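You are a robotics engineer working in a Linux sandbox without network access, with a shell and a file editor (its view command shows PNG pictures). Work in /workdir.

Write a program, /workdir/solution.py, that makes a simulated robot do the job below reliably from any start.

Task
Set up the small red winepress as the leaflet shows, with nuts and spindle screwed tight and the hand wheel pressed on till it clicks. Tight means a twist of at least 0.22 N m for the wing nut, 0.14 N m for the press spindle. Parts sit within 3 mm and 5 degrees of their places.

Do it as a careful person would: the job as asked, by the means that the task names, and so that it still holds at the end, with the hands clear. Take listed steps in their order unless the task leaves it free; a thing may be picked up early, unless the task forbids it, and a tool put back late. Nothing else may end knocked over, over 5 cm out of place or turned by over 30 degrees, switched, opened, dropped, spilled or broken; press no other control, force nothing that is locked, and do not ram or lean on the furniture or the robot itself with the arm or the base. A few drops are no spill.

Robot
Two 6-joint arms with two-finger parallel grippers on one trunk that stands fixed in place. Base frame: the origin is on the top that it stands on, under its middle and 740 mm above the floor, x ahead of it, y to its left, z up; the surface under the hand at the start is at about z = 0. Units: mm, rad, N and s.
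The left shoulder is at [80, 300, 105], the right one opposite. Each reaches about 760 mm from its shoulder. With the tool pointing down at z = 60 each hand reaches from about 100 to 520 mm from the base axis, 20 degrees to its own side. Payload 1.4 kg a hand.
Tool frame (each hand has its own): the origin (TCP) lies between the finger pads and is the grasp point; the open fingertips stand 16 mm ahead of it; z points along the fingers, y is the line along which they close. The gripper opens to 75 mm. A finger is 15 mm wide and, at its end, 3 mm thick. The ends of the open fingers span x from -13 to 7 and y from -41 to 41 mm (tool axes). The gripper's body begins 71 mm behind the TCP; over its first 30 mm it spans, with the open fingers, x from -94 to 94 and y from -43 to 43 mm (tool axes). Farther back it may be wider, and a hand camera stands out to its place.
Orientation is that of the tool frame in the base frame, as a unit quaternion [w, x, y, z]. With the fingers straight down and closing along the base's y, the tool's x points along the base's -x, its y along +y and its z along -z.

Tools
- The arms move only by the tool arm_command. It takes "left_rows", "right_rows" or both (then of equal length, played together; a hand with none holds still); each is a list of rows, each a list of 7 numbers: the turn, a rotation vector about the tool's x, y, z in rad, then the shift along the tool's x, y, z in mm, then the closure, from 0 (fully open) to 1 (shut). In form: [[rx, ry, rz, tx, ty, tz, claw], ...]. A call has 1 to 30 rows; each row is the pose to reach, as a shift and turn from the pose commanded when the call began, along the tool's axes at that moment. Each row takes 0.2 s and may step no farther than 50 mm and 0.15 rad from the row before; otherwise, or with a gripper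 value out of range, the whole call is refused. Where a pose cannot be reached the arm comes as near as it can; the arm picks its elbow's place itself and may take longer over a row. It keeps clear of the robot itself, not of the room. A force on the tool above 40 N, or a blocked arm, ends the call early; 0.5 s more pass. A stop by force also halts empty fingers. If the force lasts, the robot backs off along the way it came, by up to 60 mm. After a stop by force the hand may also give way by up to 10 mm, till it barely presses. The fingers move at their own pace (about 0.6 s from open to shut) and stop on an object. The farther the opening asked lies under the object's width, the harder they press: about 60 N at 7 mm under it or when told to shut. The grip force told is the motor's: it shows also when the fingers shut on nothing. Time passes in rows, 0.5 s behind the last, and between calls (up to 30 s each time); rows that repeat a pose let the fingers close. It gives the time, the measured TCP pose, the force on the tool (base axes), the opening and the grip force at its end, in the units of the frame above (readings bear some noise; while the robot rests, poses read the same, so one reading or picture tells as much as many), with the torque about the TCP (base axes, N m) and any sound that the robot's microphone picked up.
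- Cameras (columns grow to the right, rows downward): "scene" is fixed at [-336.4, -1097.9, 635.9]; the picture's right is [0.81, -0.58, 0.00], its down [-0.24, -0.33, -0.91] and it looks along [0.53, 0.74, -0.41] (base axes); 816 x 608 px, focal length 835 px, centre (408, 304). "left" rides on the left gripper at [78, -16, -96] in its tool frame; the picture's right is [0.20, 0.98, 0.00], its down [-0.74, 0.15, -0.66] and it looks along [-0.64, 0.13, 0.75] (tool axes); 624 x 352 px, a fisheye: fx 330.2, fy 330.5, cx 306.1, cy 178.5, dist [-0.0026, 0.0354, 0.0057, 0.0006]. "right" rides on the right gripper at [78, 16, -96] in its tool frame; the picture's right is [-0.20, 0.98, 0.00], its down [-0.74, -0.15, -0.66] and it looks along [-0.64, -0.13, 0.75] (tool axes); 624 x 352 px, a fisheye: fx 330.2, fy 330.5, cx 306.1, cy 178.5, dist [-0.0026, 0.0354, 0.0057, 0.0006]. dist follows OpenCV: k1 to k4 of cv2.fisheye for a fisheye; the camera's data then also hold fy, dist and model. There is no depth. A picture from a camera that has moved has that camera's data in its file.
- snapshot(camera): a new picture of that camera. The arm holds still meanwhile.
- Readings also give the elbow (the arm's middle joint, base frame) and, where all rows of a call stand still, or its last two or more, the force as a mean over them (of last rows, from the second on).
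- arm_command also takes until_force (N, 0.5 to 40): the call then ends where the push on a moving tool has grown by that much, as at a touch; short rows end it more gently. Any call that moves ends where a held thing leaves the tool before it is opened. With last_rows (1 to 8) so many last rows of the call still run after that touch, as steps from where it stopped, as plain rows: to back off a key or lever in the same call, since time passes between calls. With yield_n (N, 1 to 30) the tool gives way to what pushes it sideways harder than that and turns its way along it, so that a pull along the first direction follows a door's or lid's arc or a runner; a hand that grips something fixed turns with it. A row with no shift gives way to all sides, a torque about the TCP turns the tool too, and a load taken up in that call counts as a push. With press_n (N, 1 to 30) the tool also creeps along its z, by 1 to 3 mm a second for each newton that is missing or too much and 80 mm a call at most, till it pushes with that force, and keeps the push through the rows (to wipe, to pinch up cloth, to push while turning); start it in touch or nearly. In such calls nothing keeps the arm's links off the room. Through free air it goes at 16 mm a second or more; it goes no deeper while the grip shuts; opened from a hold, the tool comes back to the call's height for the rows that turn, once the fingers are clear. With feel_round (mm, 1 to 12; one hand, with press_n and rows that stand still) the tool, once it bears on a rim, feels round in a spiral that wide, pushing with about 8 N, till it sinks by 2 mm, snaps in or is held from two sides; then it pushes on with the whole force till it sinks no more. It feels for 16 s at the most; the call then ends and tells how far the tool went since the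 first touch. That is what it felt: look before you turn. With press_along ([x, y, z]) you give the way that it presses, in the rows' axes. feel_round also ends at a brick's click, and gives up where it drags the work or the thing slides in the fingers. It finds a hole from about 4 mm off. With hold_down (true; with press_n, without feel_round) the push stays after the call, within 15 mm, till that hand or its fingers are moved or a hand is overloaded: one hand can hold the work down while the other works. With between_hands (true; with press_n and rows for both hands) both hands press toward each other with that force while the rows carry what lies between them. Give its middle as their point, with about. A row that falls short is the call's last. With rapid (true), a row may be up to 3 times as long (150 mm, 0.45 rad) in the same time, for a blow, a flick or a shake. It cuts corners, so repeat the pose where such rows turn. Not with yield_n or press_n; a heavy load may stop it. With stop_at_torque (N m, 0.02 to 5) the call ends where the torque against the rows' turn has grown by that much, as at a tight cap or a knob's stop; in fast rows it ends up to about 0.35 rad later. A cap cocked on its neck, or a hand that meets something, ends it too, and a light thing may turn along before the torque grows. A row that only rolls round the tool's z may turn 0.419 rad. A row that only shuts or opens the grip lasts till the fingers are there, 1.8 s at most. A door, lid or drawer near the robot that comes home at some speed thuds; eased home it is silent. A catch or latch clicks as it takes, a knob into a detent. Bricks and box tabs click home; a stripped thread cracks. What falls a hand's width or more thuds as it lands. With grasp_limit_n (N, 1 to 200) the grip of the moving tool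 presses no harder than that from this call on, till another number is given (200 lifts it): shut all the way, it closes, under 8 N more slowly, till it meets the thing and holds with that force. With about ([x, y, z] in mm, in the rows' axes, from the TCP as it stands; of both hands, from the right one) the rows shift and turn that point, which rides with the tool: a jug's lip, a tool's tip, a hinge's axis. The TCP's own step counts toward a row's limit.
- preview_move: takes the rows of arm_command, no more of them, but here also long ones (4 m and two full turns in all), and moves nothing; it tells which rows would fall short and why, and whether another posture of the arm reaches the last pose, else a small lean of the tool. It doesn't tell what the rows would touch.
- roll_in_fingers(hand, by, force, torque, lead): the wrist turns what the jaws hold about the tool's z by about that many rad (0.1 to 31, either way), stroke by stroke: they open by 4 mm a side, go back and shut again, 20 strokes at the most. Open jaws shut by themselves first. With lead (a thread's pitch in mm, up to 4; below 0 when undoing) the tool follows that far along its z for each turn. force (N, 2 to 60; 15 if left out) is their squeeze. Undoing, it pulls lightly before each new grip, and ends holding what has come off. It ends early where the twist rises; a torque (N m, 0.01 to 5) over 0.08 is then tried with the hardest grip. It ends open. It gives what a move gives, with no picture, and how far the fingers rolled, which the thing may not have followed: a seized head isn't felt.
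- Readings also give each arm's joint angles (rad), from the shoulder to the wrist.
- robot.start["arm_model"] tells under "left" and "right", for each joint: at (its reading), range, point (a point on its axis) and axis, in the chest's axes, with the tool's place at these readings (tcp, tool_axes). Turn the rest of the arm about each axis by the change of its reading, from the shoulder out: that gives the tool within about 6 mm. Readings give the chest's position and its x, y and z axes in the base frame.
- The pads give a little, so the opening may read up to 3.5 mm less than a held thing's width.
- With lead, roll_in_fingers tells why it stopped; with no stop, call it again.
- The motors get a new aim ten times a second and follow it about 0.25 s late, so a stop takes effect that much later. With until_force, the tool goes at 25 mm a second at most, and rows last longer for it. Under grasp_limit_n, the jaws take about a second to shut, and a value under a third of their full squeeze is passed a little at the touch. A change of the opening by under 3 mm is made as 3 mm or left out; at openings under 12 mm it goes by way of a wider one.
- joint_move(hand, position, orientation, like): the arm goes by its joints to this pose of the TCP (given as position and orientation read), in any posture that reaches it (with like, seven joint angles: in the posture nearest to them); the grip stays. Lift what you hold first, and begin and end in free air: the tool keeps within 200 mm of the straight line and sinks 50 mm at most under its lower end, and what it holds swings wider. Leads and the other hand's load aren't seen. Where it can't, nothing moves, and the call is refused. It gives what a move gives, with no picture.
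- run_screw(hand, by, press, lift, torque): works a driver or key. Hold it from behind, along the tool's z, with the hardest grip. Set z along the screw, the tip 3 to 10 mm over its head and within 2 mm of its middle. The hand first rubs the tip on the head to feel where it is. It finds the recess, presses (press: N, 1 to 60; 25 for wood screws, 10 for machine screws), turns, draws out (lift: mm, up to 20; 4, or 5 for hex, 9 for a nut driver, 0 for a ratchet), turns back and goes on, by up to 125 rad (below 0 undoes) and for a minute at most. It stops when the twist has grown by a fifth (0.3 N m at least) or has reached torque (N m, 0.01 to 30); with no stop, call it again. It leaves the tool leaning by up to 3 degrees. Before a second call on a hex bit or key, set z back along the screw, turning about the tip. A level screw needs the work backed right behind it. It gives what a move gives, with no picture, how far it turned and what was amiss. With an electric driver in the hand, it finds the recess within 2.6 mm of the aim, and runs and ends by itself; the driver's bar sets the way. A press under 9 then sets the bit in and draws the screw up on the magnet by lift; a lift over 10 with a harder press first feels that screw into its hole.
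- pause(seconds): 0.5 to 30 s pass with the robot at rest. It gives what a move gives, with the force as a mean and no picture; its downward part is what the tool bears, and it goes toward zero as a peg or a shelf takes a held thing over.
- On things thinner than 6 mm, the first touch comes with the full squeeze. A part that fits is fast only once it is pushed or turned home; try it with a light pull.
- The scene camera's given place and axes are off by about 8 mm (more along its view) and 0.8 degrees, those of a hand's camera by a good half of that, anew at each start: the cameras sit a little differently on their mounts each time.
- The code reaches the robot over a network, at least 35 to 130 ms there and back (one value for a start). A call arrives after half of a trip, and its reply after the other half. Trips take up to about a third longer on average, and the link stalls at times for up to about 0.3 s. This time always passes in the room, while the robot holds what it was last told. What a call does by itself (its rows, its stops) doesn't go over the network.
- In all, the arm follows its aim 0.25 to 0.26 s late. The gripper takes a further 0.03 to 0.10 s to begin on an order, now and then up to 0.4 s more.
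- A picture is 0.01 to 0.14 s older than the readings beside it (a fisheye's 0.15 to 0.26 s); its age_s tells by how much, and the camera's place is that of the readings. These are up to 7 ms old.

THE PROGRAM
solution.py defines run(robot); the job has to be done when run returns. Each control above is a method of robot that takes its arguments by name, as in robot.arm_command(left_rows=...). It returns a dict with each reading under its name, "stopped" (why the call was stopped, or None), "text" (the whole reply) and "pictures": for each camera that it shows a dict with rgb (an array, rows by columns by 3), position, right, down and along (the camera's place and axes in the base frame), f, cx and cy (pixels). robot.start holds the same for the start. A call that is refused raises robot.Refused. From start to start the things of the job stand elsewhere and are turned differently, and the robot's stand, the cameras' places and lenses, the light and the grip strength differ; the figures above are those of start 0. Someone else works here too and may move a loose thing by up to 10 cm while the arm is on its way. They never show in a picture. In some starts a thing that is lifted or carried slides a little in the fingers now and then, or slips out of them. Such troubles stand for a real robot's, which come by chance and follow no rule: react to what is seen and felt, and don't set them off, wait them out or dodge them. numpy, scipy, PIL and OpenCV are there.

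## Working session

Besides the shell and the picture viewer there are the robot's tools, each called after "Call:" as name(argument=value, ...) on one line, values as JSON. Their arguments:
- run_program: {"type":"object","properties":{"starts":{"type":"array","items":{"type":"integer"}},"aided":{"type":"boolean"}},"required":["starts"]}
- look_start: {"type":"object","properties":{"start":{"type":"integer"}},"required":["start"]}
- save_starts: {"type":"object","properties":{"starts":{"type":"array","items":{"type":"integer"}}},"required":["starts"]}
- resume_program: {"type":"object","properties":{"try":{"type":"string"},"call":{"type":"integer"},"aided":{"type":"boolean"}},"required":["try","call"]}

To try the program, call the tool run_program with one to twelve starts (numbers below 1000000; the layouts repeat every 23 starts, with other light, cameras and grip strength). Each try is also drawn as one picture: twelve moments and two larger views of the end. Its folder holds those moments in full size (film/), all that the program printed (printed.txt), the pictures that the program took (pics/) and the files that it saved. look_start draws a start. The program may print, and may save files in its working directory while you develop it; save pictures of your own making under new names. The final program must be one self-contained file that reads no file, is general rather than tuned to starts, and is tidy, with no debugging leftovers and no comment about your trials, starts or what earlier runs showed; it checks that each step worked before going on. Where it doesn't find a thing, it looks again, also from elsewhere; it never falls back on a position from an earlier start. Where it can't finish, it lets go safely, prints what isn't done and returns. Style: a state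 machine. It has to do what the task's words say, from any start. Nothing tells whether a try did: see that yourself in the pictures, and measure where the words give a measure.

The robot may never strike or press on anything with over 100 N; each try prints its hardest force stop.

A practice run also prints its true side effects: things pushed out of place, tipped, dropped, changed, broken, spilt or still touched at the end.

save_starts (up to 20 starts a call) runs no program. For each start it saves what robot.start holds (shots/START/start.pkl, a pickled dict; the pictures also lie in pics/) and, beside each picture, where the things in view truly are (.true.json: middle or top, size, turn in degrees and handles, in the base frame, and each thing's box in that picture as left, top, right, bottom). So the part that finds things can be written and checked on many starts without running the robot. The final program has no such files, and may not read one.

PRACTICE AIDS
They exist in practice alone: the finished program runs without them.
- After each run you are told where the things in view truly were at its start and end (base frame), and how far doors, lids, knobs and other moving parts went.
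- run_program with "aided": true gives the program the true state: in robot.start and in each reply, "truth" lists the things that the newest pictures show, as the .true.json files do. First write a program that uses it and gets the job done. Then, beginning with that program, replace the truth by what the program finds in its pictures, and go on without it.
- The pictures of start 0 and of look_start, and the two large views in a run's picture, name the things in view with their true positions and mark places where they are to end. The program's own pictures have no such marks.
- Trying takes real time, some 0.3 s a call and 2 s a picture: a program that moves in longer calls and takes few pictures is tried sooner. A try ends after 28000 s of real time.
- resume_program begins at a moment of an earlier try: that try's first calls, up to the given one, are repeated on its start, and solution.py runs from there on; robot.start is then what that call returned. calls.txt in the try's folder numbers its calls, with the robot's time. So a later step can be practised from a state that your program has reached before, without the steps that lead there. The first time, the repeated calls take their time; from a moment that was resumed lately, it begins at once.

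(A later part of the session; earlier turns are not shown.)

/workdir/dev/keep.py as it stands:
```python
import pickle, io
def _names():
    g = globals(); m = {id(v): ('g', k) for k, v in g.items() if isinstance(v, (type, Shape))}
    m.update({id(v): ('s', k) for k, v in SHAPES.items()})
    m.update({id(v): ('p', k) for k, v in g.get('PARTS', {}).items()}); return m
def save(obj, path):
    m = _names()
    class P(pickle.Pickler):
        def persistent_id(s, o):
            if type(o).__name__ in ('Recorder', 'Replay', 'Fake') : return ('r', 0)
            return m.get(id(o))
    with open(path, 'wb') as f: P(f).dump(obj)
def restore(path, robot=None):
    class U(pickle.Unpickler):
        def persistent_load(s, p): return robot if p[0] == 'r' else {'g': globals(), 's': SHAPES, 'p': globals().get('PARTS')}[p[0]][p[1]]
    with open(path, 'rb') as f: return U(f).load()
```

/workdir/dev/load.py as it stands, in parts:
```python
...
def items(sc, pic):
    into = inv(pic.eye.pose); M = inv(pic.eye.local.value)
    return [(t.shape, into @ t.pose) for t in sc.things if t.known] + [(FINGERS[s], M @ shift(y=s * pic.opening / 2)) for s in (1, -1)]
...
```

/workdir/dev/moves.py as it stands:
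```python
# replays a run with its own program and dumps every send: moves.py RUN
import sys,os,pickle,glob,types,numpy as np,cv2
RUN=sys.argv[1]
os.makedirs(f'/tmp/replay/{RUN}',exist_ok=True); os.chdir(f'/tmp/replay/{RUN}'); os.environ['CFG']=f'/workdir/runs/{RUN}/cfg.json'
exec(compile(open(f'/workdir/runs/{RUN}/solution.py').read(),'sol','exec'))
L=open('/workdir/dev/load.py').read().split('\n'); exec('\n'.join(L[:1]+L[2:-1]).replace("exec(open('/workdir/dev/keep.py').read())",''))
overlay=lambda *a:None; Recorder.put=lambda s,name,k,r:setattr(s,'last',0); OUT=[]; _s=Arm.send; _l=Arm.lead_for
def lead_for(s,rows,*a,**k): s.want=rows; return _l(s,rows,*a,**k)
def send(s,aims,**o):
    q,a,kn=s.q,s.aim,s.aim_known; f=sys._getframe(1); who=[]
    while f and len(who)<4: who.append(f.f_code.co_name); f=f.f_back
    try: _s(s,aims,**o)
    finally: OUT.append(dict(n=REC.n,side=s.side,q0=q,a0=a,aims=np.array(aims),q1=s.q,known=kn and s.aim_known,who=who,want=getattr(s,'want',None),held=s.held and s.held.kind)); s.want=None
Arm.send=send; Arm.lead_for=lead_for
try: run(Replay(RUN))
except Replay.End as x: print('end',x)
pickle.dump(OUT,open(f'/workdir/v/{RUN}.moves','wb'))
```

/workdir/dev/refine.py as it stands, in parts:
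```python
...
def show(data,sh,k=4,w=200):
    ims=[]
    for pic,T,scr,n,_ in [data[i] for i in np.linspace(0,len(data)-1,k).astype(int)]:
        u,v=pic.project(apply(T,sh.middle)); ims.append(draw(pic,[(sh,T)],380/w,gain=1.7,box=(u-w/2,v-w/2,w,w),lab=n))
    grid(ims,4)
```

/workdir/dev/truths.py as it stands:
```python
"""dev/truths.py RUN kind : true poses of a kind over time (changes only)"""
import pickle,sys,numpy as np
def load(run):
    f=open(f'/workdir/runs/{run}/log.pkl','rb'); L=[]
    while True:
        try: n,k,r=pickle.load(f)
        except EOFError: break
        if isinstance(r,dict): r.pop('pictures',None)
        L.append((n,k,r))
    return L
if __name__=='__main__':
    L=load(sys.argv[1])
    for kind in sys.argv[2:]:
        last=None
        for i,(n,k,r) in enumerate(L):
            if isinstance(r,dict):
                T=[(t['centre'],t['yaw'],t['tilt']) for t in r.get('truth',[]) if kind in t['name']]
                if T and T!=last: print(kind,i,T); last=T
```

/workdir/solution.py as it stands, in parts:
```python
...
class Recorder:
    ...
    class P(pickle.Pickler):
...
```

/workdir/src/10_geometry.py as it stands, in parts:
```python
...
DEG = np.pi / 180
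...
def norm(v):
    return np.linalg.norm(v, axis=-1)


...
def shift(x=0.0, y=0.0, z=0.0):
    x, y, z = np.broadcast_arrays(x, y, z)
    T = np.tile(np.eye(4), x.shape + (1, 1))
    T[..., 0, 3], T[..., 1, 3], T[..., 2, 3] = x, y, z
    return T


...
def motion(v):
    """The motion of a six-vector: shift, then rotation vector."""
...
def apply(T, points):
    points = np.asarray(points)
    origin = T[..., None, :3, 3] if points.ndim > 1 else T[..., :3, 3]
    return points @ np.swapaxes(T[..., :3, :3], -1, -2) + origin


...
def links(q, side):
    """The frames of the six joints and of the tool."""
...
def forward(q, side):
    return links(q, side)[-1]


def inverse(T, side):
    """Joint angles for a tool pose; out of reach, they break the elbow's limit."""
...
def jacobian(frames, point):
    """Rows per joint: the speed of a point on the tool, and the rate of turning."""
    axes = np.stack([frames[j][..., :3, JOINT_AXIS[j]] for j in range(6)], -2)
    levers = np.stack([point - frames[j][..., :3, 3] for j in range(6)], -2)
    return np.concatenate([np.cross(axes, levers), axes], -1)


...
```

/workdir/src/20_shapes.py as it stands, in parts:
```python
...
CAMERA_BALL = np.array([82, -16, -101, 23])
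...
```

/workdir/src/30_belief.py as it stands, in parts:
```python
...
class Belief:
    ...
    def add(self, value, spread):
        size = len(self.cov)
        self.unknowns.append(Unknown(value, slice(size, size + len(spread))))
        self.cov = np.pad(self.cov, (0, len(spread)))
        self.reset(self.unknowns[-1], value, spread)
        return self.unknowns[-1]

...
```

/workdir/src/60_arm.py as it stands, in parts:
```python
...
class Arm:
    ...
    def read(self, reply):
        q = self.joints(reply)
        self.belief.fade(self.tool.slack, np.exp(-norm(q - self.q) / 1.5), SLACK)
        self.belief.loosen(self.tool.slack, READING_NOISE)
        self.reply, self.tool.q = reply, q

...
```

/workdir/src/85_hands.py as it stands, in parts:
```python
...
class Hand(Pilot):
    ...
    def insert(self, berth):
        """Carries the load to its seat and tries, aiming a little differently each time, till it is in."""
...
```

```bash
cd /workdir && for r in 0 1 3 7 9 13; do echo == $r; grep -A14 "^\[[0-9]*\] INSERT plunger" runs/018_start$r/dev.txt | grep -v "let go\|CHECK\|INSERT\|ADVANCE\|CHOOSE\|plan" | cut -c1-130; done
```

```text
== 0
[463]  examine plunger sup 1.02 moved (-0.0 0.4 -1.1 | -0.2 0.1 0.1) tool (0.6 -1.1 -0.1 | 0.3 0.1 0.2)
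[466]  examine plunger sup 1.04 moved (0.1 0.7 0.3 | -0.1 -0.1 -0.1) tool (0.1 1.7 0.1 | -0.2 0.0 -0.1)
[467]   lined (0.6 0.1 4.5 | 0.1 -0.1 -0.1) want (0.0 0.0 5.0 | 0.0 0.0 0.0) F [ 0.3 -0.2 -1.5]
[468]   guided (0.3 -0.9 0.3 | -0.0 -0.1 0.0) want (0.0 0.0 -1.0 | 0.0 0.0 0.0) F [ 0.  -0.3  0.9] open 26.9
[468]   try_seat True [0. 0.]
[472]  examine plunger sup 1.06 moved (-1.0 0.2 -0.4 | 0.1 -0.1 0.2) tool (-0.0 -0.8 -0.4 | 0.1 -0.0 0.2)
[474]  examine plunger sup 1.00 moved (-0.5 0.5 0.6 | -0.1 0.2 -0.1) tool (-0.6 -0.3 0.4 | -0.0 -0.2 0.0)
[477]  examine plunger sup 0.91 moved (2.6 -0.7 -1.0 | -0.2 -0.8 0.2) tool (-0.3 0.5 -0.0 | -0.2 0.1 -0.0)
[477]   sits (0.2 -0.6 -0.6 | 0.6 0.1 0.3) ([353.0, -113.0, 130.0], -72.0, 0)
== 1
[334]  examine plunger sup 0.92 moved (-0.0 -0.2 -0.1 | -0.1 -0.0 -0.0) tool (0.8 -0.1 0.2 | 0.0 0.1 -0.1)
[337]  examine plunger sup 0.90 moved (0.1 -0.0 -0.1 | -0.0 0.0 -0.0) tool (-1.0 -0.4 -0.2 | 0.1 -0.2 -0.0)
[338]   lined (0.5 -0.6 4.8 | -0.0 -0.3 -0.1) want (0.0 0.0 5.0 | 0.0 0.0 0.0) F [-0.8 -0.5 -1.1]
[339]   guided (0.9 -0.0 1.3 | -0.0 -0.3 0.0) want (0.0 0.0 -1.0 | 0.0 0.0 0.0) F [ 0.8  1.  -0.2] open 27.0
[339]   try_seat True [0. 0.]
[343]  examine plunger sup 1.18 moved (-0.1 2.0 -0.7 | 0.1 0.4 -0.4) tool (0.1 0.8 -0.1 | -0.2 -0.0 -0.1)
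[343]   sits (-0.9 1.0 0.6 | -0.4 -0.1 -0.3) ([352.0, 242.0, 130.0], -64.0, 0)
[343] FETCH yoke t 779 real 1073 cpu 114
[346]  examine yoke sup 1.01 moved (-0.2 -0.1 0.0 | 0.0 -0.0 -0.2) tool (-1.0 -0.1 0.3 | 0.2 -0.2 0.1)
== 3
[369]  examine plunger sup 1.00 moved (0.0 0.1 -0.0 | -0.2 -0.0 0.1) tool (0.3 1.2 -0.2 | -0.2 0.1 0.0)
[372]  examine plunger sup 1.15 moved (0.0 0.2 -0.0 | -0.2 -0.0 0.1) tool (-0.2 0.3 0.2 | -0.1 -0.0 0.0)
[374]   lined (-0.2 0.3 4.9 | 0.0 0.0 0.0) want (0.0 0.0 5.0 | 0.0 0.0 0.0) F [ 0.7  0.9 -1. ]
[375]   guided (-1.1 -0.6 -0.2 | -0.0 0.2 -0.0) want (0.0 0.0 -1.0 | 0.0 0.0 0.0) F [0.7 0.7 0.1] open 26.9
[375]   try_seat True [0. 0.]
[379]  examine plunger sup 1.11 moved (-0.5 0.6 -0.0 | -0.3 0.1 0.7) tool (0.3 -0.1 -0.1 | 0.1 0.1 -0.1)
[379]   sits (-0.8 -1.1 -0.1 | 0.1 -0.1 0.7) ([302.0, -112.0, 130.0], 84.0, 0)
[379] FETCH yoke t 906 real 1219 cpu 124
[382]  examine yoke sup 1.23 moved (-0.2 0.5 0.0 | 0.0 0.0 -0.1) tool (-0.5 -0.5 0.4 | -0.0 -0.0 -0.1)
== 7
[392]  examine plunger sup 1.01 moved (0.0 0.2 0.1 | 0.1 0.0 0.0) tool (0.4 -0.2 0.2 | 0.2 0.1 0.3)
[395]  examine plunger sup 1.08 moved (0.2 0.7 0.2 | -0.1 -0.2 -0.3) tool (-0.1 0.1 0.3 | 0.0 -0.0 0.0)
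[399]   lined (-0.0 -0.1 4.7 | -0.1 0.0 -0.1) want (0.0 0.0 5.0 | 0.0 0.0 0.0) F [ 0.3 -0.1 -0.3]
[400]   guided (-0.7 0.4 -0.3 | -0.0 -0.0 0.1) want (0.0 0.0 -1.0 | 0.0 0.0 0.0) F [ 0.7  0.5 -0.1] open 26.9
[400]   try_seat True [0. 0.]
[404]  examine plunger sup 1.12 moved (0.4 -0.1 0.2 | 0.1 -0.1 0.9) tool (0.0 1.4 -0.1 | -0.2 -0.0 -0.1)
[404]   sits (-0.8 0.8 -0.0 | 0.0 0.1 1.0) ([352.0, -110.0, 130.0], 13.0, 0)
[404] FETCH yoke t 982 real 1280 cpu 129
[408]  examine yoke sup 0.99 moved (-0.3 0.6 -0.0 | -0.0 -0.0 0.1) tool (-0.7 0.7 0.8 | -0.1 -0.2 -0.2)
== 9
[528]  examine plunger sup 1.01 moved (-0.3 1.4 -6.4 | 0.9 0.1 0.8) tool (0.5 0.1 -0.4 | 0.1 -0.0 0.3)
[531]  examine plunger sup 0.97 moved (-0.1 0.1 -0.1 | 0.2 0.1 0.3) tool (0.2 0.1 0.7 | -0.2 0.1 0.0)
[535]   lined (0.2 -0.6 5.0 | -0.1 -0.1 0.1) want (0.0 0.0 5.0 | 0.0 0.0 0.0) F [-0.1 -2.2 -0.7]
[536]   guided (1.1 -0.7 -0.1 | 0.2 -0.1 0.1) want (0.0 0.0 -1.0 | 0.0 0.0 0.0) F [ 0.1  0.  -1. ] open 26.7
[536]   try_seat False [0. 0.]
[540]  examine plunger sup 0.93 moved (-0.1 -0.3 -0.1 | -0.1 0.0 0.4) tool (-0.3 -0.4 -0.2 | 0.0 -0.1 0.1)
[542]   lined (0.6 -0.0 4.7 | -0.0 -0.0 0.2) want (0.0 0.0 5.0 | 0.0 0.0 0.0) F [ 0.7  0.  -0.5]
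[543]   guided (-0.5 -0.2 -0.8 | 0.0 -0.0 -0.0) want (0.0 0.0 -1.0 | 0.0 0.0 0.0) F [0.5 0.  0.6] open 26.7
[543]   try_seat True [-0.  0.]
[547]  examine plunger sup 1.13 moved (-0.2 1.0 -0.1 | 0.1 -0.1 0.3) tool (0.1 0.8 -0.4 | -0.1 -0.0 -0.2)
[547]   sits (-0.9 -0.5 -0.2 | 0.1 0.1 0.3) ([301.0, -111.0, 130.0], -89.0, 0)
== 13
[344]  examine plunger sup 1.03 moved (-0.0 0.2 0.0 | 0.2 -0.1 -0.2) tool (-0.8 -1.3 -0.1 | 0.3 -0.2 0.2)
[347]  examine plunger sup 0.99 moved (-0.1 0.5 0.1 | -0.1 0.1 0.4) tool (0.1 0.3 0.1 | -0.0 0.0 -0.1)
[348]   lined (-0.4 0.4 4.6 | 0.2 0.2 -0.2) want (0.0 0.0 5.0 | 0.0 0.0 0.0) F [-0.7  0.8 -1.7]
[349]   guided (0.4 0.6 0.1 | 0.1 -0.3 -0.0) want (0.0 0.0 -1.0 | 0.0 0.0 0.0) F [ 0.9 -0.4  0. ] open 26.9
[349]   try_seat True [0. 0.]
[353]  examine plunger sup 1.06 moved (0.7 0.5 0.0 | 0.4 0.3 0.3) tool (-0.6 -0.2 -0.5 | 0.0 -0.2 0.1)
[353]   sits (-0.3 0.3 0.1 | -0.1 0.0 0.1) ([352.0, 240.0, 130.0], -50.0, 0)
[353] FETCH yoke t 822 real 1106 cpu 124
[356]  examine yoke sup 0.99 moved (-0.1 -0.1 0.0 | 0.0 0.0 -0.1) tool (0.2 -1.0 0.7 | 0.2 -0.1 -0.0)
```

```bash
cd /workdir && cat dev/ov.py; python3 dev/ov.py 018_start0 2 0.75 466 472 474 477
```

```text
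import sys,glob,cv2,numpy as np
# ov.py run cols scale [x0,y0,w,h] names...
run,cols,scale,*names=sys.argv[1:];box=None
if names and ',' in names[0]: box=list(map(int,names.pop(0).split(',')))
fs=[f'/workdir/runs/{run}/ov/{int(n):04d}.jpg' if '/' not in n else f'/workdir/runs/{n.split("/")[0]}/ov/{int(n.split("/")[1]):04d}.jpg' for n in names] or sorted(glob.glob(f'/workdir/runs/{run}/ov/*.jpg'))
ims=[]
for f in fs:
    im=cv2.imread(f)
    if box: im=im[box[1]:box[1]+box[3],box[0]:box[0]+box[2]].copy();cv2.putText(im,f[-8:-4],(5,22),0,.7,(0,255,255),2)
    ims.append(cv2.resize(im,None,fx=float(scale),fy=float(scale),interpolation=cv2.INTER_AREA))
cols=int(cols);ims+=[ims[0]*0]*(-len(ims)%cols)
cv2.imwrite('/workdir/v/a.png',np.vstack([np.hstack(ims[i:i+cols]) for i in range(0,len(ims),cols)]))
```

View /workdir/v/a.png

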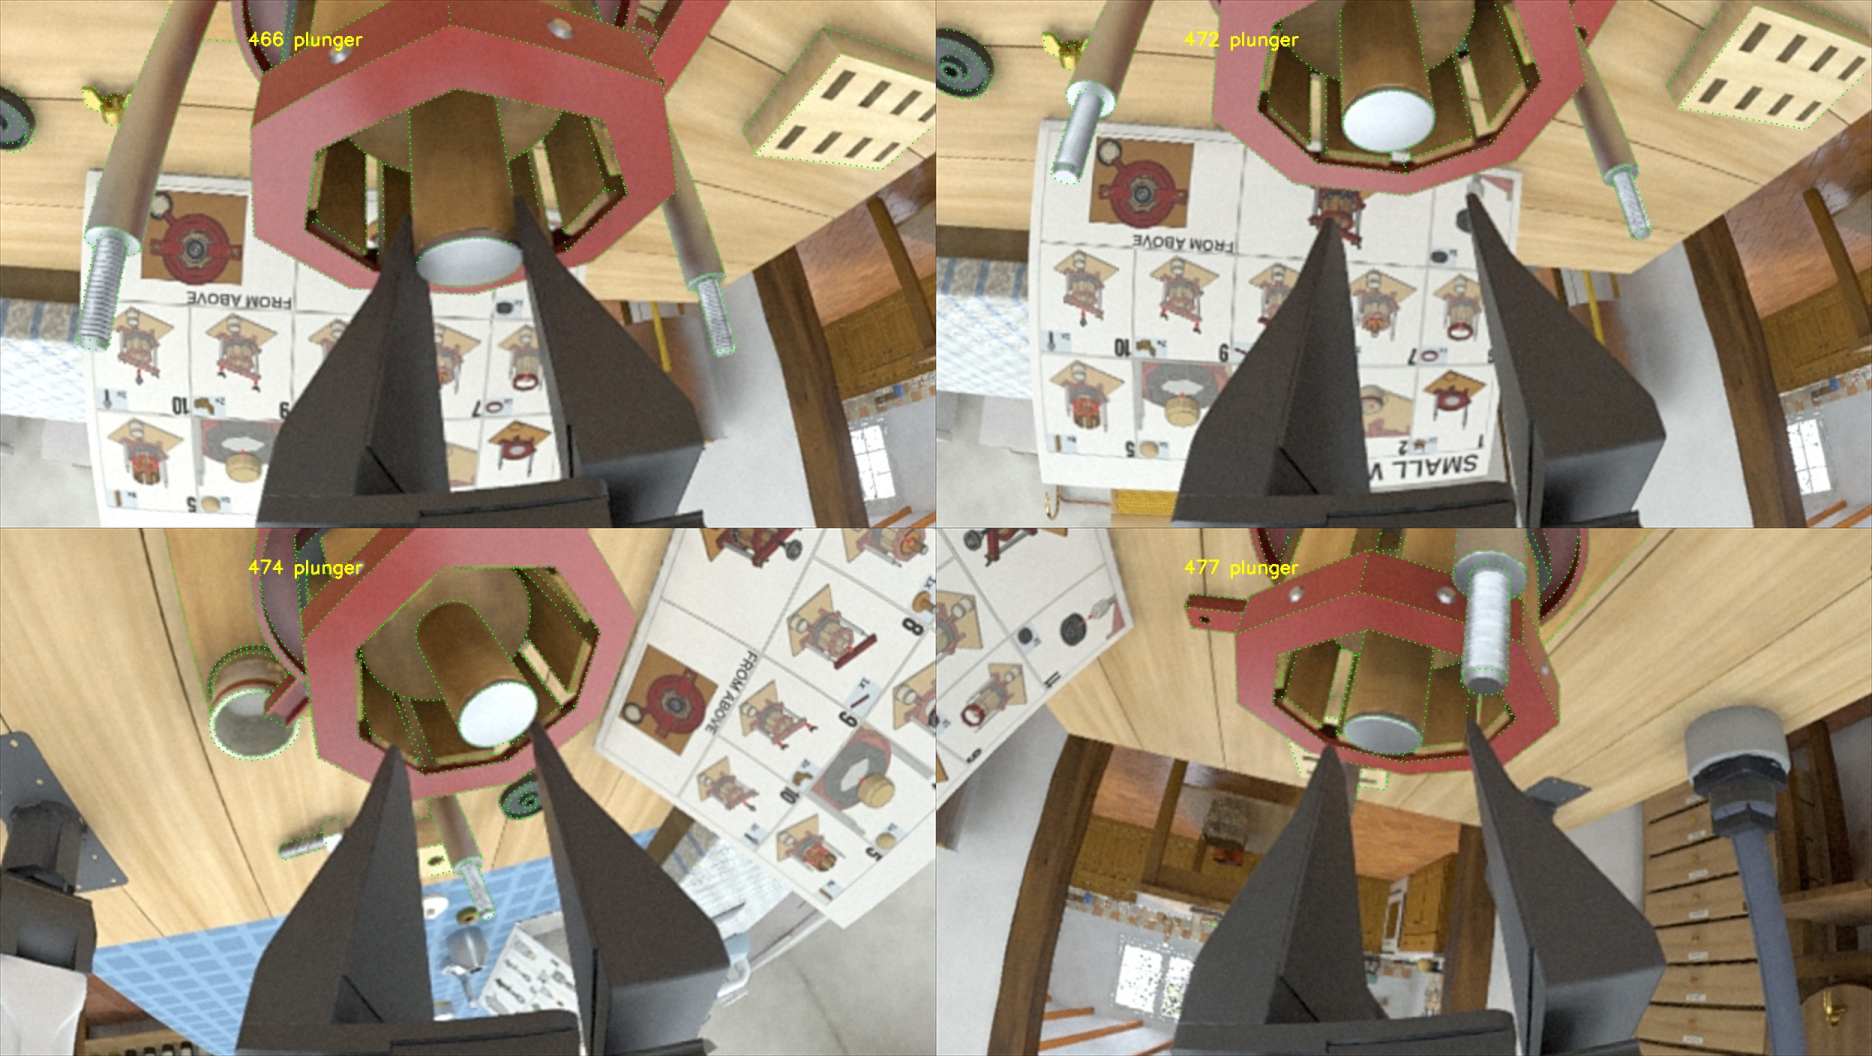

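```bash
cd /workdir && pkill -f "dev/moves.py"; sleep 1; pkill -f "dev/moves.py"; ps aux | grep -c "moves.py"; ls cases; df -h /workdir | tail -1; du -sh cases runs; export OMP_NUM_THREADS=1 OPENBLAS_NUM_THREADS=1
(for r in 0 3 9 21; do python3 dev/u4.py 018_start$r > /tmp/u4_$r.txt 2>&1; done) > /dev/null 2>&1 &
(for r in 5 1 7 13; do python3 dev/u4.py 018_start$r > /tmp/u4_$r.txt 2>&1; done) > /dev/null 2>&1 &
sleep 2; ps aux | grep "u4.py\|moves" | head
```

```text
1
015_start0
015_start2
015_start21
015_start6
016_start21
/dev/vda        252G  4.6G   77G   6% /
102M	cases
2.7G	runs
agent     7551  0.0  0.0   4320  2668 ?        S    19:25   0:00 grep u4.py\|moves
```

```bash
cd /workdir && for r in 0 1 3 7 9 13 21; do echo == $r; n=$(grep -n "TIGHTEN spindle" runs/018_start$r/dev.txt | head -1 | cut -d: -f1); sed -n "$((n-3)),$((n+6))p" runs/018_start$r/dev.txt | grep "turn\|reply\|stroke" | cut -c1-110; done; echo; for r in 0 9; do grep -B2 -A7 "TIGHTEN nut" runs/018_start$r/dev.txt | grep "turn\|reply\|stroke" | cut -c1-80; done
```

```text
== 0
[1078]   stroke 13 grip 0 at 120 open 25.4 twist 0.07 None
[1079]    reply {'stopped in row 4 (right hand)': 'the torque grew by the amount asked; the commanded pose is 
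[1080]    turn 24 got 21 twist 0.95 open 25.8 z 166.7 F [ 2.9 -2.6  1.6] drift [-0.54  1.17 -0.59]
[1081]    turn 29 got 26 twist 0.96 open 26.8 z 166.7 F [ 3.1 -2.1  2. ] drift [-0.56  1.67 -0.2 ]
== 1
[943]    turn 117 got 116 twist 0.02 open 25.5 z 168.1 F [ 0.2 -2.   0. ] drift [ 0.68  0.74 -0.34]
[948]   stroke 12 grip 0 at 116 open 25.5 twist 0.02 None
[949]    reply {'stopped in row 21 (left hand)': 'the torque grew by the amount asked; the commanded pose is n
[950]    turn 114 got 112 twist 0.19 open 25.5 z 167.3 F [-1.3 -1.  -0.6] drift [ 0.45  0.54 -0.13]
[957]   stroke 13 grip 0 at 118 open 25.6 twist 0.12 None
[958]    turn 5 got 3 twist 1.00 open 26.2 z 166.7 F [ 0.  -3.6  2.4] drift [ 0.5   1.59 -0.59]
[959]    turn 10 got 7 twist 0.97 open 27.1 z 166.7 F [ 0.1 -4.2  2. ] drift [ 1.17  1.72 -0.56]
== 3
[896]    turn 126 got 125 twist -0.01 open 25.5 z 168.1 F [-3.8  2.3 -0.1] drift [0.2  0.83 0.06]
[901]   stroke 12 grip 0 at 125 open 25.5 twist 0.03 None
[902]    reply {'stopped in row 18 (left hand)': 'the torque grew by the amount asked; the commanded pose is n
[903]    turn 105 got 103 twist 0.27 open 25.5 z 167.3 F [-3.   0.6 -1. ] drift [ 0.65  1.47 -1.16]
[904]    turn 110 got 107 twist 0.73 open 25.8 z 167.3 F [-5.4 -0.6 -1.7] drift [ 0.72  1.61 -1.21]
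== 7
[950]    turn 117 got 117 twist 0.05 open 25.5 z 167.9 F [-1.6 -1.2  0. ] drift [0.46 1.51 0.34]
[955]   stroke 12 grip 0 at 116 open 25.5 twist -0.03 None
[956]    reply {'stopped in row 18 (right hand)': 'the torque grew by the amount asked; the commanded pose is 
[957]    turn 97 got 96 twist 0.15 open 25.5 z 167.2 F [ 1.7 -1.5 -0.2] drift [-0.54  1.53  0.16]
[958]    turn 102 got 101 twist 0.27 open 25.5 z 167.2 F [ 0.6 -2.8 -0.2] drift [-0.86  1.73  0.26]
[959]    turn 107 got 105 twist 0.76 open 25.6 z 167.2 F [ 1.6 -3.5 -0.2] drift [-0.14  1.82  0.25]
== 9
[1093]    turn 129 got 127 twist 0.04 open 25.4 z 165.7 F [-2.   3.1  0. ] drift [ 9.43  7.13 -0.95]
[1098]   stroke 12 grip 0 at 127 open 25.4 twist -0.04 None
[1099]    reply {'stopped in row 22 (left hand)': 'the torque grew by the amount asked; the commanded pose is 
[1100]    turn 117 got 114 twist 0.26 open 25.4 z 164.9 F [-1.   3.7 -0.5] drift [ 7.03  7.1  -0.73]
[1101]    turn 122 got 119 twist 0.49 open 25.4 z 164.8 F [-2.2  3.7  0. ] drift [ 7.35  6.27 -0.1 ]
== 13
[892]   stroke 13 grip 0 at 115 open 25.6 twist 0.09 None
[893]    reply {'stopped in row 4 (left hand)': 'the torque grew by the amount asked; the commanded pose is no
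[894]    turn 21 got 18 twist 0.96 open 26.2 z 166.8 F [-0.2 -4.3  3.2] drift [ 0.87  0.95 -0.02]
[895]    turn 26 got 22 twist 0.85 open 26.9 z 166.8 F [ 0.3 -4.   2.6] drift [ 1.31  1.09 -0.36]
== 21
[996]   stroke 13 grip 0 at 116 open 25.7 twist 0.08 None
[997]    reply {'stopped in row 5 (right hand)': 'the torque grew by the amount asked; the commanded pose is n
[998]    turn 24 got 22 twist 0.83 open 25.7 z 166.6 F [ 3.5 -4.1  1.7] drift [-0.86  0.82 -0.08]
[999]    turn 29 got 25 twist 1.12 open 26.1 z 166.6 F [ 1.8 -4.9  2.9] drift [-0.51  0.66 -0.72]

[675]   stroke 24 grip 0 at 90 open 37.0 twist -0.02 ([353.0, -200.0, 191.0], 13
[676]    reply {'stopped in row 16 (right hand)': 'the torque grew by the amount
[677]    turn 92 got 90 twist 0.25 open 37.0 z 180.9 F [-0.7 -2.7  0.3] drift [-
[684]   stroke 25 grip 1 at 90 open 2.9 twist -0.03 ([353.0, -200.0, 191.0], 50.
[685]    turn 5 got 3 twist 0.31 open 3.1 z 181.0 F [-0.5 -1.5  1.5] drift [-0.7
[686]    turn 10 got 8 twist 0.40 open 3.2 z 181.0 F [ 0.3 -1.4  1.2] drift [-0.
[910]   stroke 25 grip 0 at 90 open 37.0 twist -0.01 ([353.0, -20.0, 191.0], 66.
[911]    reply {'stopped in row 3 (left hand)': 'the torque grew by the amount a
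[912]    turn 17 got 15 twist 0.26 open 37.0 z 181.1 F [ 1.5 -2.7  0.7] drift [ 
[913]    turn 22 got 20 twist 0.22 open 37.0 z 181.1 F [ 0.6 -1.2  0.9] drift [0
[914]    turn 27 got 25 twist 0.29 open 37.0 z 181.1 F [ 0.5 -2.3  0.3] drift [0
[915]    turn 32 got 30 twist 0.29 open 37.0 z 181.0 F [-1.3  0.   0. ] drift [0
[916]    turn 37 got 34 twist 0.37 open 37.0 z 181.0 F [-0.9 -2.3  0. ] drift [0
[761]   stroke 24 grip 1 at 92 open 2.7 twist 0.07 ([303.0, -200.0, 191.0], -121
[762]    reply {'stopped in row 16 (right hand)': 'the torque grew by the amount
[763]    turn 86 got 84 twist 0.29 open 2.7 z 180.8 F [ 1.6 -1.4 -2.7] drift [-1
[764]    turn 91 got 89 twist 0.33 open 3.0 z 180.7 F [ 1.3 -2.  -3.7] drift [-1
[775]   stroke 25 grip 0 at 93 open 36.7 twist 0.01 ([303.0, -200.0, 191.0], 152
[776]    turn 5 got 3 twist 0.32 open 37.0 z 180.8 F [ 2.2 -1.8  2. ] drift [ 0.
[777]    turn 10 got 8 twist 0.37 open 37.0 z 180.8 F [ 2.  -1.5  2.8] drift [ 0
[989]   stroke 25 grip 1 at 90 open 2.7 twist -0.05 ([303.0, -20.0, 191.0], -29.
[990]    reply {'stopped in row 5 (left hand)': 'the torque grew by the amount a
[991]    turn 28 got 27 twist 0.29 open 2.7 z 180.6 F [-2.6  1.1  0.5] drift [-0
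[992]    turn 33 got 32 twist 0.34 open 2.7 z 180.6 F [-2.7 -0.5 -0.3] drift [0.
[993]    turn 38 got 37 twist 0.40 open 3.0 z 180.5 F [-3.5 -0.1  0.2] drift [-0
```

```bash
cd /workdir && python3 dev/truths.py 018_start9 yoke | tail -12 | cut -c1-100; awk -F'[][]' '$2>=1008 && $2<=1105' runs/018_start9/dev.txt | cut -c1-150 | head -70
```

```text
yoke 559 [([301.0, -112.0, 203.0], -90.0, 1)]
yoke 561 [([302.0, -111.0, 200.0], -90.0, 1)]
yoke 564 [([302.0, -110.0, 201.0], -90.0, 1)]
yoke 565 [([303.0, -110.0, 202.0], -90.0, 0)]
yoke 566 [([303.0, -111.0, 188.0], -91.0, 1)]
yoke 567 [([303.0, -111.0, 173.0], -90.0, 0)]
yoke 1028 [([304.0, -111.0, 174.0], -91.0, 0)]
yoke 1029 [([311.0, -111.0, 173.0], -93.0, 0)]
yoke 1040 [([311.0, -112.0, 173.0], -93.0, 0)]
yoke 1041 [([311.0, -111.0, 173.0], -93.0, 0)]
yoke 1048 [([316.0, -113.0, 173.0], -95.0, 0)]
yoke 1080 [([317.0, -113.0, 173.0], -95.0, 0)]
[1009]  examine spindle sup 0.78 moved (-0.7 0.8 0.3 | 0.4 0.5 0.2) tool (-0.4 1.4 0.4 | -0.2 -0.1 -0.1)
[1009]   took right open 29.2 w 29 pitch 80 grip 58.8
[1009] INSERT spindle t 2207 real 3035 cpu 181
[1011]  examine spindle sup 0.90 moved (0.2 0.1 0.1 | 0.1 -0.2 -0.1) tool (0.6 -0.0 -0.3 | 0.1 0.0 0.4)
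[1013]  examine spindle sup 0.86 moved (0.4 -0.0 -0.0 | -0.1 -0.3 -0.3) tool (0.8 0.4 0.0 | -0.1 0.1 0.0)
[1014]   lined (0.2 -0.1 20.8 | 0.0 -0.1 -0.2) want (0.0 0.0 20.8 | 0.0 0.0 0.0) F [ 0.9  0.2 -1. ]
[1015]   guided (0.8 0.1 14.7 | -0.3 -0.6 -3.5) want (0.0 0.0 12.3 | 0.0 0.0 -4.0) F [0.1 0.8 1. ] open 28.9
[1016]   guided (0.6 -0.2 14.8 | -0.5 -0.4 -14.4) want (0.8 0.1 11.3 | 0.0 0.0 -15.0) F [ 1.  -0.2 -0.1] open 28.6
[1016]   try_seat True [0. 0.]
[1018]   let go
[1018] CHECK spindle t 2231 real 3077 cpu 183
[1020]  examine spindle sup 0.90 moved (0.2 1.2 -0.1 | 2.1 -0.8 4.9) tool (-0.3 -0.0 -0.1 | 0.0 -0.0 0.0)
[1020]   sits (-0.0 0.0 15.1 | 0.0 0.0 -9.4) None
[1024]  examine spindle sup 0.86 moved (-0.3 -0.1 0.5 | 0.1 0.0 3.0) tool (0.0 -2.0 -1.3 | 0.3 -0.1 -0.1)
[1027]   stroke 1 grip 0 at 127 open 25.4 twist 0.06 None
[1028]    turn 127 got 126 twist -0.20 open 25.4 z 177.9 F [-19.2  19.6  -1.6] drift [ 0.8  -1.    2.78]
[1033]   stroke 2 grip 0 at 129 open 25.4 twist 0.05 None
[1034]    turn 129 got 128 twist 0.07 open 25.4 z 177.0 F [-1.4  2.9  0.1] drift [ 9.31  4.2  -0.68]
[1039]   stroke 3 grip 0 at 126 open 25.4 twist -0.05 None
[1040]    turn 126 got 124 twist -0.32 open 25.4 z 176.1 F [-15.   22.   -0.5] drift [10.    4.22  2.02]
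[1044]  examine spindle sup 0.47 moved (-1.3 0.1 -2.6 | -0.5 -0.3 4.3) tool (0.6 -1.2 0.3 | 0.0 -0.1 -0.6)
[1046]   stroke 4 grip 0 at 127 open 25.4 twist -0.05 None
[1047]    turn 127 got 126 twist -0.34 open 25.4 z 172.7 F [-14.   19.5   0.1] drift [9.08 5.56 1.88]
[1052]   stroke 5 grip 0 at 126 open 25.4 twist -0.01 None
[1053]    turn 126 got 123 twist 0.04 open 25.4 z 171.9 F [ 1.4  3.3 -0.6] drift [16.4   8.36  0.73]
[1058]   stroke 6 grip 0 at 128 open 25.4 twist -0.03 None
[1059]    turn 128 got 125 twist 0.03 open 25.4 z 171.0 F [ 1.8  3.6 -0.6] drift [17.67  7.76  0.78]
[1063]  examine spindle sup 0.48 moved (-0.4 -3.1 -1.0 | 1.0 0.5 -30.4) tool (2.7 -0.3 -2.2 | -0.1 -0.5 -0.8)
[1066]   stroke 7 grip 0 at 127 open 25.7 twist 0.03 None
[1067]    turn 127 got 126 twist -0.36 open 25.4 z 169.1 F [-15.2  20.7   0. ] drift [11.36  6.36  0.91]
[1072]   stroke 8 grip 0 at 126 open 25.4 twist -0.05 None
[1073]    turn 126 got 124 twist 0.03 open 25.4 z 168.2 F [ 0.4  3.5 -1.1] drift [12.6   6.36  0.17]
[1078]   stroke 9 grip 0 at 127 open 25.4 twist 0.00 None
[1079]    turn 127 got 125 twist 0.05 open 25.4 z 167.4 F [-1.   3.8  0.2] drift [12.51  6.64  0.67]
[1083]  examine spindle sup 0.70 moved (1.6 -2.2 0.1 | 0.1 0.7 13.0) tool (1.6 -0.1 -1.4 | -0.1 -0.4 -0.6)
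[1086]   stroke 10 grip 0 at 127 open 25.4 twist 0.02 None
[1087]    turn 127 got 126 twist -0.14 open 25.4 z 166.5 F [-6.3  7.2 -1.4] drift [8.08 5.04 0.08]
[1092]   stroke 11 grip 0 at 129 open 25.4 twist 0.02 None
[1093]    turn 129 got 127 twist 0.04 open 25.4 z 165.7 F [-2.   3.1  0. ] drift [ 9.43  7.13 -0.95]
[1098]   stroke 12 grip 0 at 127 open 25.4 twist -0.04 None
[1099]    reply {'stopped in row 22 (left hand)': 'the torque grew by the amount asked; the commanded pose is now the measured one'}
[1099] TIGHTEN spindle t 2440 real 3447 cpu 189
[1100]    turn 117 got 114 twist 0.26 open 25.4 z 164.9 F [-1.   3.7 -0.5] drift [ 7.03  7.1  -0.73]
[1101]    turn 122 got 119 twist 0.49 open 25.4 z 164.8 F [-2.2  3.7  0. ] drift [ 7.35  6.27 -0.1 ]
```

```bash
cd /workdir && cat > dev/x1.py <<'E'
import sys; sys.path.insert(0,'/workdir/dev')
from truths import *
np.set_printoptions(precision=3,suppress=True,linewidth=200)
L=load(sys.argv[1]); h=sys.argv[2]
for i in map(int,sys.argv[3:]):
    n,k,r=L[i]
    print(i,n,{a:(len(b) if isinstance(b,list) else b) for a,b in k.items()},'t',r['t'],'pos',r[h+'_position'],'q',r[h+'_joint angles'],'F',r[h+'_force'],r[h+'_ft_torque'],[ (a,r[a]) for a in r if not a.startswith(('left','right','chest')) and a not in('t','text','truth','stopped')])
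E
python3 dev/x1.py 018_start9 left 1026 1027 1028 1029 1030 1031 1033 1034 1035 1040 1041; python3 dev/x1.py 018_start9 right 1028;  python3 dev/ov.py 018_start9 2 0.5 1024 1044
```

```text
1026 arm_command {'left_rows': 2} t 2248.1 pos [291.0, -116.6, 246.9] q [1.332, 0.538, 0.0, 0.897, 1.227, 2.627, 1.096] F [1.2, -0.7, 0.3] [0.02, 0.01, 0.01] []
1027 arm_command {'left_rows': 2, 'grasp_limit_n': 200} t 2249.2 pos [290.4, -117.5, 246.4] q [1.332, 0.541, 0.0, 0.892, 1.23, 2.625, 1.1] F [0.7, 0.6, 0.8] [0.19, -0.12, 0.06] []
1028 arm_command {'left_rows': 24, 'stop_at_torque': 0.18} t 2254.6 pos [307.8, -110.3, 252.7] q [0.742, 0.668, 0.0, 0.677, 1.433, 0.414, -1.248] F [-19.2, 19.6, -1.6] [-0.75, -0.72, -0.2] []
1029 arm_command {'left_rows': 2} t 2255.5 pos [313.1, -111.8, 252.2] q [0.742, 0.67, 0.0, 0.67, 1.408, 0.44, -1.22] F [3.3, -2.5, 3.7] [0.34, 0.02, 0.02] []
1030 arm_command {'left_rows': 2, 'grasp_limit_n': 200} t 2256.7 pos [309.8, -110.2, 252.5] q [0.742, 0.668, 0.0, 0.672, 1.428, 0.429, -1.239] F [-1.6, 1.1, -0.5] [0.01, -0.01, 0.03] []
1031 arm_command {'left_rows': 22} t 2261.7 pos [291.2, -118.1, 243.1] q [1.333, 0.602, 0.0, 0.796, 1.332, 2.642, 1.171] F [0.0, 1.4, -0.9] [0.0, 0.01, -0.05] []
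1033 arm_command {'left_rows': 2, 'grasp_limit_n': 200} t 2263.8 pos [291.9, -118.5, 240.5] q [1.332, 0.602, 0.0, 0.808, 1.321, 2.642, 1.171] F [0.4, -0.1, -0.6] [0.05, -0.02, 0.05] []
1034 arm_command {'left_rows': 24, 'stop_at_torque': 0.18} t 2269.5 pos [315.1, -108.2, 244.9] q [0.731, 0.674, 0.0, 0.695, 1.424, 0.429, -1.269] F [-1.4, 2.9, 0.1] [-0.34, -0.04, 0.07] []
1035 arm_command {'left_rows': 2} t 2270.5 pos [315.8, -107.4, 245.3] q [0.73, 0.675, 0.0, 0.686, 1.429, 0.431, -1.271] F [-1.9, 0.5, -0.4] [-0.11, -0.06, 0.04] []
1040 arm_command {'left_rows': 24, 'stop_at_torque': 0.18} t 2286.6 pos [315.9, -106.7, 250.8] q [0.724, 0.672, 0.0, 0.677, 1.428, 0.422, -1.253] F [-15.0, 22.0, -0.5] [-0.67, -0.81, -0.32] []
1041 arm_command {'left_rows': 2} t 2287.6 pos [317.7, -105.5, 249.5] q [0.723, 0.672, 0.0, 0.677, 1.429, 0.429, -1.243] F [-9.8, 11.8, 0.1] [-0.56, -0.54, -0.2] []
1028 arm_command {'left_rows': 24, 'stop_at_torque': 0.18} t 2254.6 pos [228.2, -415.0, 288.8] q [-0.602, -0.504, 0.0, 1.602, 1.346, 1.569, 0.002] F [0.5, 0.3, -0.4] [-0.02, -0.04, -0.01] []
```

View /workdir/v/a.png

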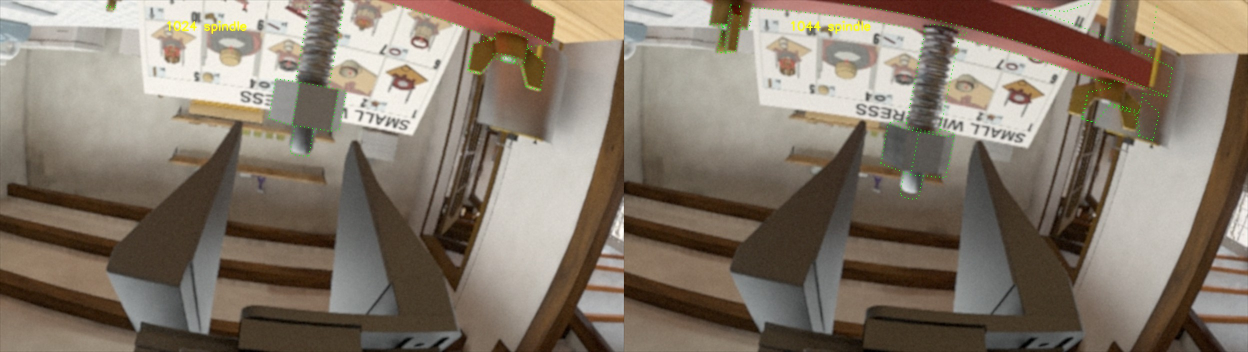

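```bash
cd /workdir && cat > dev/x2.py <<'E'
import sys; sys.path.insert(0,'/workdir/dev')
exec(open('/workdir/dev/load.py').read())
from truths import load
L=load(sys.argv[1]); h=sys.argv[2]; side=1 if h=='left' else -1
def J(r):
    q=np.array(r[h+'_joint angles'],float)[[0,1,3,4,5,6]]; return (q-[0,0,0,0,np.pi/2,0])*[-side,1,1,1,-side,-side]
for i in map(int,sys.argv[3:]):
    n,k,r=L[i]; q=J(r); fr=links(q,side); Jm=jacobian(fr,fr[-1][:3,3])
    w=np.r_[r[h+'_force'],np.array(r[h+'_ft_torque'])*1000]
    print(i,'q',np.round(q,3),'tau Nm',Jm@w/1000, 'elbow',r[h+'_elbow'],'wrist',fr[4][:3,3],'cam',apply(fr[-1],CAMERA_BALL[:3]*[1,side,1]))
print(L[0][2]['arm_model'][h]['joints'] if 0 else [j['range'] for j in L[0][2]['arm_model'][h]['joints']] if 'joints' in L[0][2]['arm_model'][h] else L[0][2]['arm_model'][h].keys())
E
python3 dev/x2.py 018_start9 left 1027 1028 1029 1034 1040 1041 1047 1067 1087; cat /tmp/u4_*.txt | tail -5
```

```text
1027 q [-1.33  0.54  0.89  1.23 -1.05 -1.1 ] tau Nm [ 0.49 -0.25 -0.05  0.17 -0.38  0.17] elbow [97.0, 149.1, 331.0] wrist [ 160.4  -112.43  358.7 ] cam [ 164.03 -136.92  218.05]
1028 q [-0.74  0.67  0.68  1.43  1.16  1.25] tau Nm [-3.23 -4.4   1.02  3.77  1.1  -0.17] elbow [195.0, 176.0, 312.0] wrist [380.79   5.91 356.42] cam [367.85  -0.89 214.36]
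1029 q [-0.74  0.67  0.67  1.41  1.13  1.22] tau Nm [ 0.75 -0.79 -1.04 -0.68 -0.02  0.  ] elbow [196.0, 175.8, 312.0] wrist [382.19   4.62 358.04] cam [371.76  -0.76 215.71]
1034 q [-0.73  0.67  0.69  1.42  1.14  1.27] tau Nm [ 0.24 -0.72 -0.08  0.26  0.21  0.05] elbow [196.8, 177.1, 311.1] wrist [386.13   7.55 349.61] cam [375.31   2.06 207.31]
1040 q [-0.72  0.67  0.68  1.43  1.15  1.25] tau Nm [-0.77 -4.59  0.66  3.45  0.56 -0.  ] elbow [198.0, 178.2, 311.9] wrist [387.04  10.84 354.89] cam [375.59   4.15 212.69]
1041 q [-0.72  0.67  0.68  1.43  1.14  1.24] tau Nm [-1.14 -3.01  0.13  1.86  0.61  0.13] elbow [198.0, 178.2, 311.9] wrist [387.28  11.22 354.86] cam [375.28   5.93 212.65]
1047 q [-0.72  0.67  0.69  1.43  1.15  1.27] tau Nm [-1.02 -4.39  0.47  3.07  0.66  0.04] elbow [198.0, 177.9, 312.0] wrist [387.33  11.16 352.69] cam [376.25   4.38 210.47]
1067 q [-0.71  0.69  0.68  1.42  1.17  1.29] tau Nm [-1.11 -4.26  0.83  3.5   0.66 -0.2 ] elbow [202.0, 177.1, 308.9] wrist [394.43  11.38 345.26] cam [382.74   2.02 203.23]
1087 q [-0.72  0.69  0.69  1.42  1.16  1.31] tau Nm [-0.82 -0.7   0.99  1.65 -0.   -0.28] elbow [202.0, 176.0, 308.0] wrist [393.89   8.92 341.79] cam [383.96   0.93 199.55]
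dict_keys(['at', 'range', 'point', 'axis', 'slides', 'tcp', 'tool_axes'])
```

```bash
cd /workdir && cat > dev/x3.py <<'E'
import sys; sys.path.insert(0,'/workdir/dev')
exec(open('/workdir/dev/load.py').read())
from truths import load
L=load(sys.argv[1]); h=sys.argv[2]; side=1 if h=='left' else -1; show=list(map(int,sys.argv[3:]))
def J(r):
    q=np.array(r[h+'_joint angles'],float)[[0,1,3,4,5,6]]; return (q-[0,0,0,0,np.pi/2,0])*[-side,1,1,1,-side,-side]
C=None
for i,(n,k,r) in enumerate(L):
    if n=='joint_move' and k['hand']==h and isinstance(r,dict):
        w,x,y,z=k['orientation']; C=shift(*k['position']); C[:3,:3]=Rotation.from_quat([x,y,z,w]).as_matrix()
    if n=='arm_command' and h+'_rows' in k:
        R=np.array(k[h+'_rows']); P=C@motion(np.c_[R[:,3:6],R[:,:3]]); C=P[-1]
        if r['stopped']: C=forward(J(r),side)
        if i in show:
            print(i,'aim-q deg',(inverse(C,side)-J(r))/DEG,'aim',inverse(C,side))
            if len(R)>20 and i==show[1]: print(np.round(inverse(P[-8:],side),3)); print(r['text'][:900])
E
python3 dev/x3.py 018_start9 left 1027 1028 1029 1030 1034 1040 1041 1047
```

```text
1027 aim-q deg [ 0.14 -0.63  0.31 -0.38 -0.26  0.23] aim [-1.33  0.53  0.9   1.22 -1.06 -1.1 ]
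1028 aim-q deg [ 0.46  2.73 -3.67  4.59  0.58  2.5 ] aim [-0.73  0.72  0.61  1.51  1.17  1.29]
[[-0.82  0.12  1.59  0.39  0.73  0.4 ]
 [-0.8   0.17  1.52  0.47  0.83  0.49]
 [-0.78  0.23  1.43  0.59  0.92  0.6 ]
 [-0.76  0.3   1.31  0.73  1.01  0.73]
 [-0.75  0.4   1.16  0.93  1.07  0.89]
 [-0.74  0.52  0.95  1.17  1.13  1.08]
 [-0.73  0.72  0.61  1.51  1.17  1.29]
 [-0.73  0.72  0.61  1.51  1.17  1.29]]
t: 2254.6
left_position: [307.8, -110.3, 252.7]
left_orientation: [0.281, 0.744, 0.366, -0.483]
left_force: [-19.2, 19.6, -1.6]
left_ft_torque: [-0.75, -0.72, -0.2]
left_opening: 25.4
left_grip_force: 59.1
left_joint angles: [0.742, 0.668, 0.0, 0.677, 1.433, 0.414, -1.248]
left_elbow: [195.0, 176.0, 312.0]
right_position: [228.2, -415.0, 288.8]
right_orientation: [0.327, 0.28, 0.897, -0.1]
right_force: [0.5, 0.3, -0.4]
right_ft_torque: [-0.02, -0.04, -0.01]
right_opening: 37.8
right_grip_force: 0.0
right_joint angles: [-0.602, -0.504, 0.0, 1.602, 1.346, 1.569, 0.002]
right_elbow: [-29.1, -239.0, 336.0]
left joints allow a turn about the tool's z of: [0.698, -0.175]
chest position: [-0.0, -0.0, 104.9]
chest axes: [[1.0, 0.0, 0.0], [0.0, 1.0, -0.0001], [0.0, 0.0001, 1.0]]
1029 aim-q deg [ 0.03 -0.48  0.44  1.34  1.36  1.61] aim [-0.74  0.66  0.68  1.43  1.15  1.25]
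1030 aim-q deg [ 0.03 -0.36  0.32  0.19  0.73  0.52] aim [-0.74  0.66  0.68  1.43  1.15  1.25]
1034 aim-q deg [-0.69  0.71 -0.21  0.99  1.34  0.58] aim [-0.74  0.69  0.69  1.44  1.17  1.28]
1040 aim-q deg [-0.86  1.9  -2.01  3.02  1.    2.01] aim [-0.74  0.71  0.64  1.48  1.17  1.29]
1041 aim-q deg [-0.06 -0.19 -0.2   0.07  0.26  0.45] aim [-0.72  0.67  0.67  1.43  1.15  1.25]
1047 aim-q deg [-0.79  2.6  -3.32  3.55  1.37  1.77] aim [-0.74  0.72  0.63  1.49  1.17  1.3 ]
```

```bash
cd /workdir && cat > dev/moved.py <<'E'
"""things whose true place jumped while they were on the table and no hand was near"""
import sys; sys.path.insert(0,'/workdir/dev')
from truths import *
for run in sys.argv[1:]:
    L=load(run); last={}; out=[]
    for i,(n,k,r) in enumerate(L):
        if not isinstance(r,dict): continue
        by={}
        for t in r.get('truth') or []: by.setdefault(t['name'].split()[-1],[]).append(np.array(t['centre']))
        for kind,v in by.items():
            for c in v:
                old=last.setdefault(kind,[])
                if old and min(np.linalg.norm(c-o) for o in old)>6 and c[2]<56 and i>30 and 'left_position' in r:
                    d=min(np.linalg.norm(np.array(r[h+'_position'])-c) for h in('left','right'))
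                    if d>(75 if kind in('ring','hoop','yoke') else 45): out.append(f'[{i}] {kind} {c} hand {d:.0f}')
                old.append(c)
    print(run,out, sorted(last))
E
python3 dev/moved.py 018_start{0,1,3,5,7,9,13,21} 015_start{0,2,6,21} | cut -c1-420
```

```text
Still running in the background as job /tmp/bash_jobs.1000/a185b6158425 (pid 7723).
```

```bash
ps aux --sort=-%cpu | head -6 | cut -c1-200; free -m; tail -n2 /tmp/u4_*.txt; cat /tmp/bash_jobs.1000/a185b6158425/stdout
```

```text
USER       PID %CPU %MEM    VSZ   RSS TTY      STAT START   TIME COMMAND
root      6869  0.3  0.0      0     0 ?        I    19:18   0:05 [kdamond.0]
root         1  0.2  0.3  67260 14120 ?        S<Ll 12:31   1:17 /process_api --firecracker-init --addr 0.0.0.0:2024 --max-ws-buffer-size 32768 --block-local-connections --log-vsock-port 5002 --contro
root      6436  0.0  0.0      0     0 ?        I    17:20   0:01 [kworker/0:2-virtio_vsock]
               total        used        free      shared  buff/cache   available
Mem:            3984         440        2628          13        1164        3544
Swap:              0           0           0
==> /tmp/u4_0.txt <==
left ['wheel']
calls 1222 t 2776 real 180 cpu 167

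==> /tmp/u4_1.txt <==
left ['wheel']
calls 1101 t 2342 real 235 cpu 160

==> /tmp/u4_13.txt <==
left ['wheel']
calls 1040 t 2270 real 274 cpu 179

==> /tmp/u4_21.txt <==
left ['wheel']
calls 1137 t 2450 real 252 cpu 189

==> /tmp/u4_3.txt <==
left ['wheel']
calls 1057 t 2353 real 252 cpu 163

==> /tmp/u4_5.txt <==
left ['yoke', 'nut', 'spindle', 'wheel']
calls 635 t 1599 real 127 cpu 124

==> /tmp/u4_7.txt <==
left ['wheel']
calls 1089 t 2397 real 269 cpu 174

==> /tmp/u4_9.txt <==
left ['wheel']
calls 1253 t 2747 real 287 cpu 193
```

```bash
cd /workdir && kill -- -$(cat /tmp/bash_jobs.1000/a185b6158425/pid); python3 - <<'E'
s=open('dev/moved.py').read()
s=s.replace("old=last.setdefault(kind,[])","old=last.setdefault(kind,set())\n                if tuple(c) in old: continue").replace("min(np.linalg.norm(c-o) for o in old)>6","np.linalg.norm(np.array(list(old))-c,axis=1).min()>6").replace("old.append(c)","old.add(tuple(c))").replace(", sorted(last))",")")
open('dev/moved.py','w').write(s)
E
timeout 100 python3 dev/moved.py 018_start{0,1,3,5,7,9,13,21} 015_start{0,2,6,21} | cut -c1-420
```

```text
018_start0 []
018_start1 ['[379] nut [285.  48.  23.] hand 52']
018_start3 []
018_start5 ['[178] yoke [279.  25.   7.] hand 174']
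018_start7 []
018_start9 ['[439] stave [194.  76.  50.] hand 47', '[477] hoop [537. 217.   9.] hand 198']
018_start13 []
018_start21 ['[176] stave [196.  46.  46.] hand 48', '[357] stave [248.  54.  48.] hand 47']
015_start0 ['[106] parcel [ 137. -466.   18.] hand 107']
015_start2 ['[48] beaker [507. 220.  20.] hand 108']
015_start6 []
015_start21 ['[541] stave [248.  37.  45.] hand 46']
```

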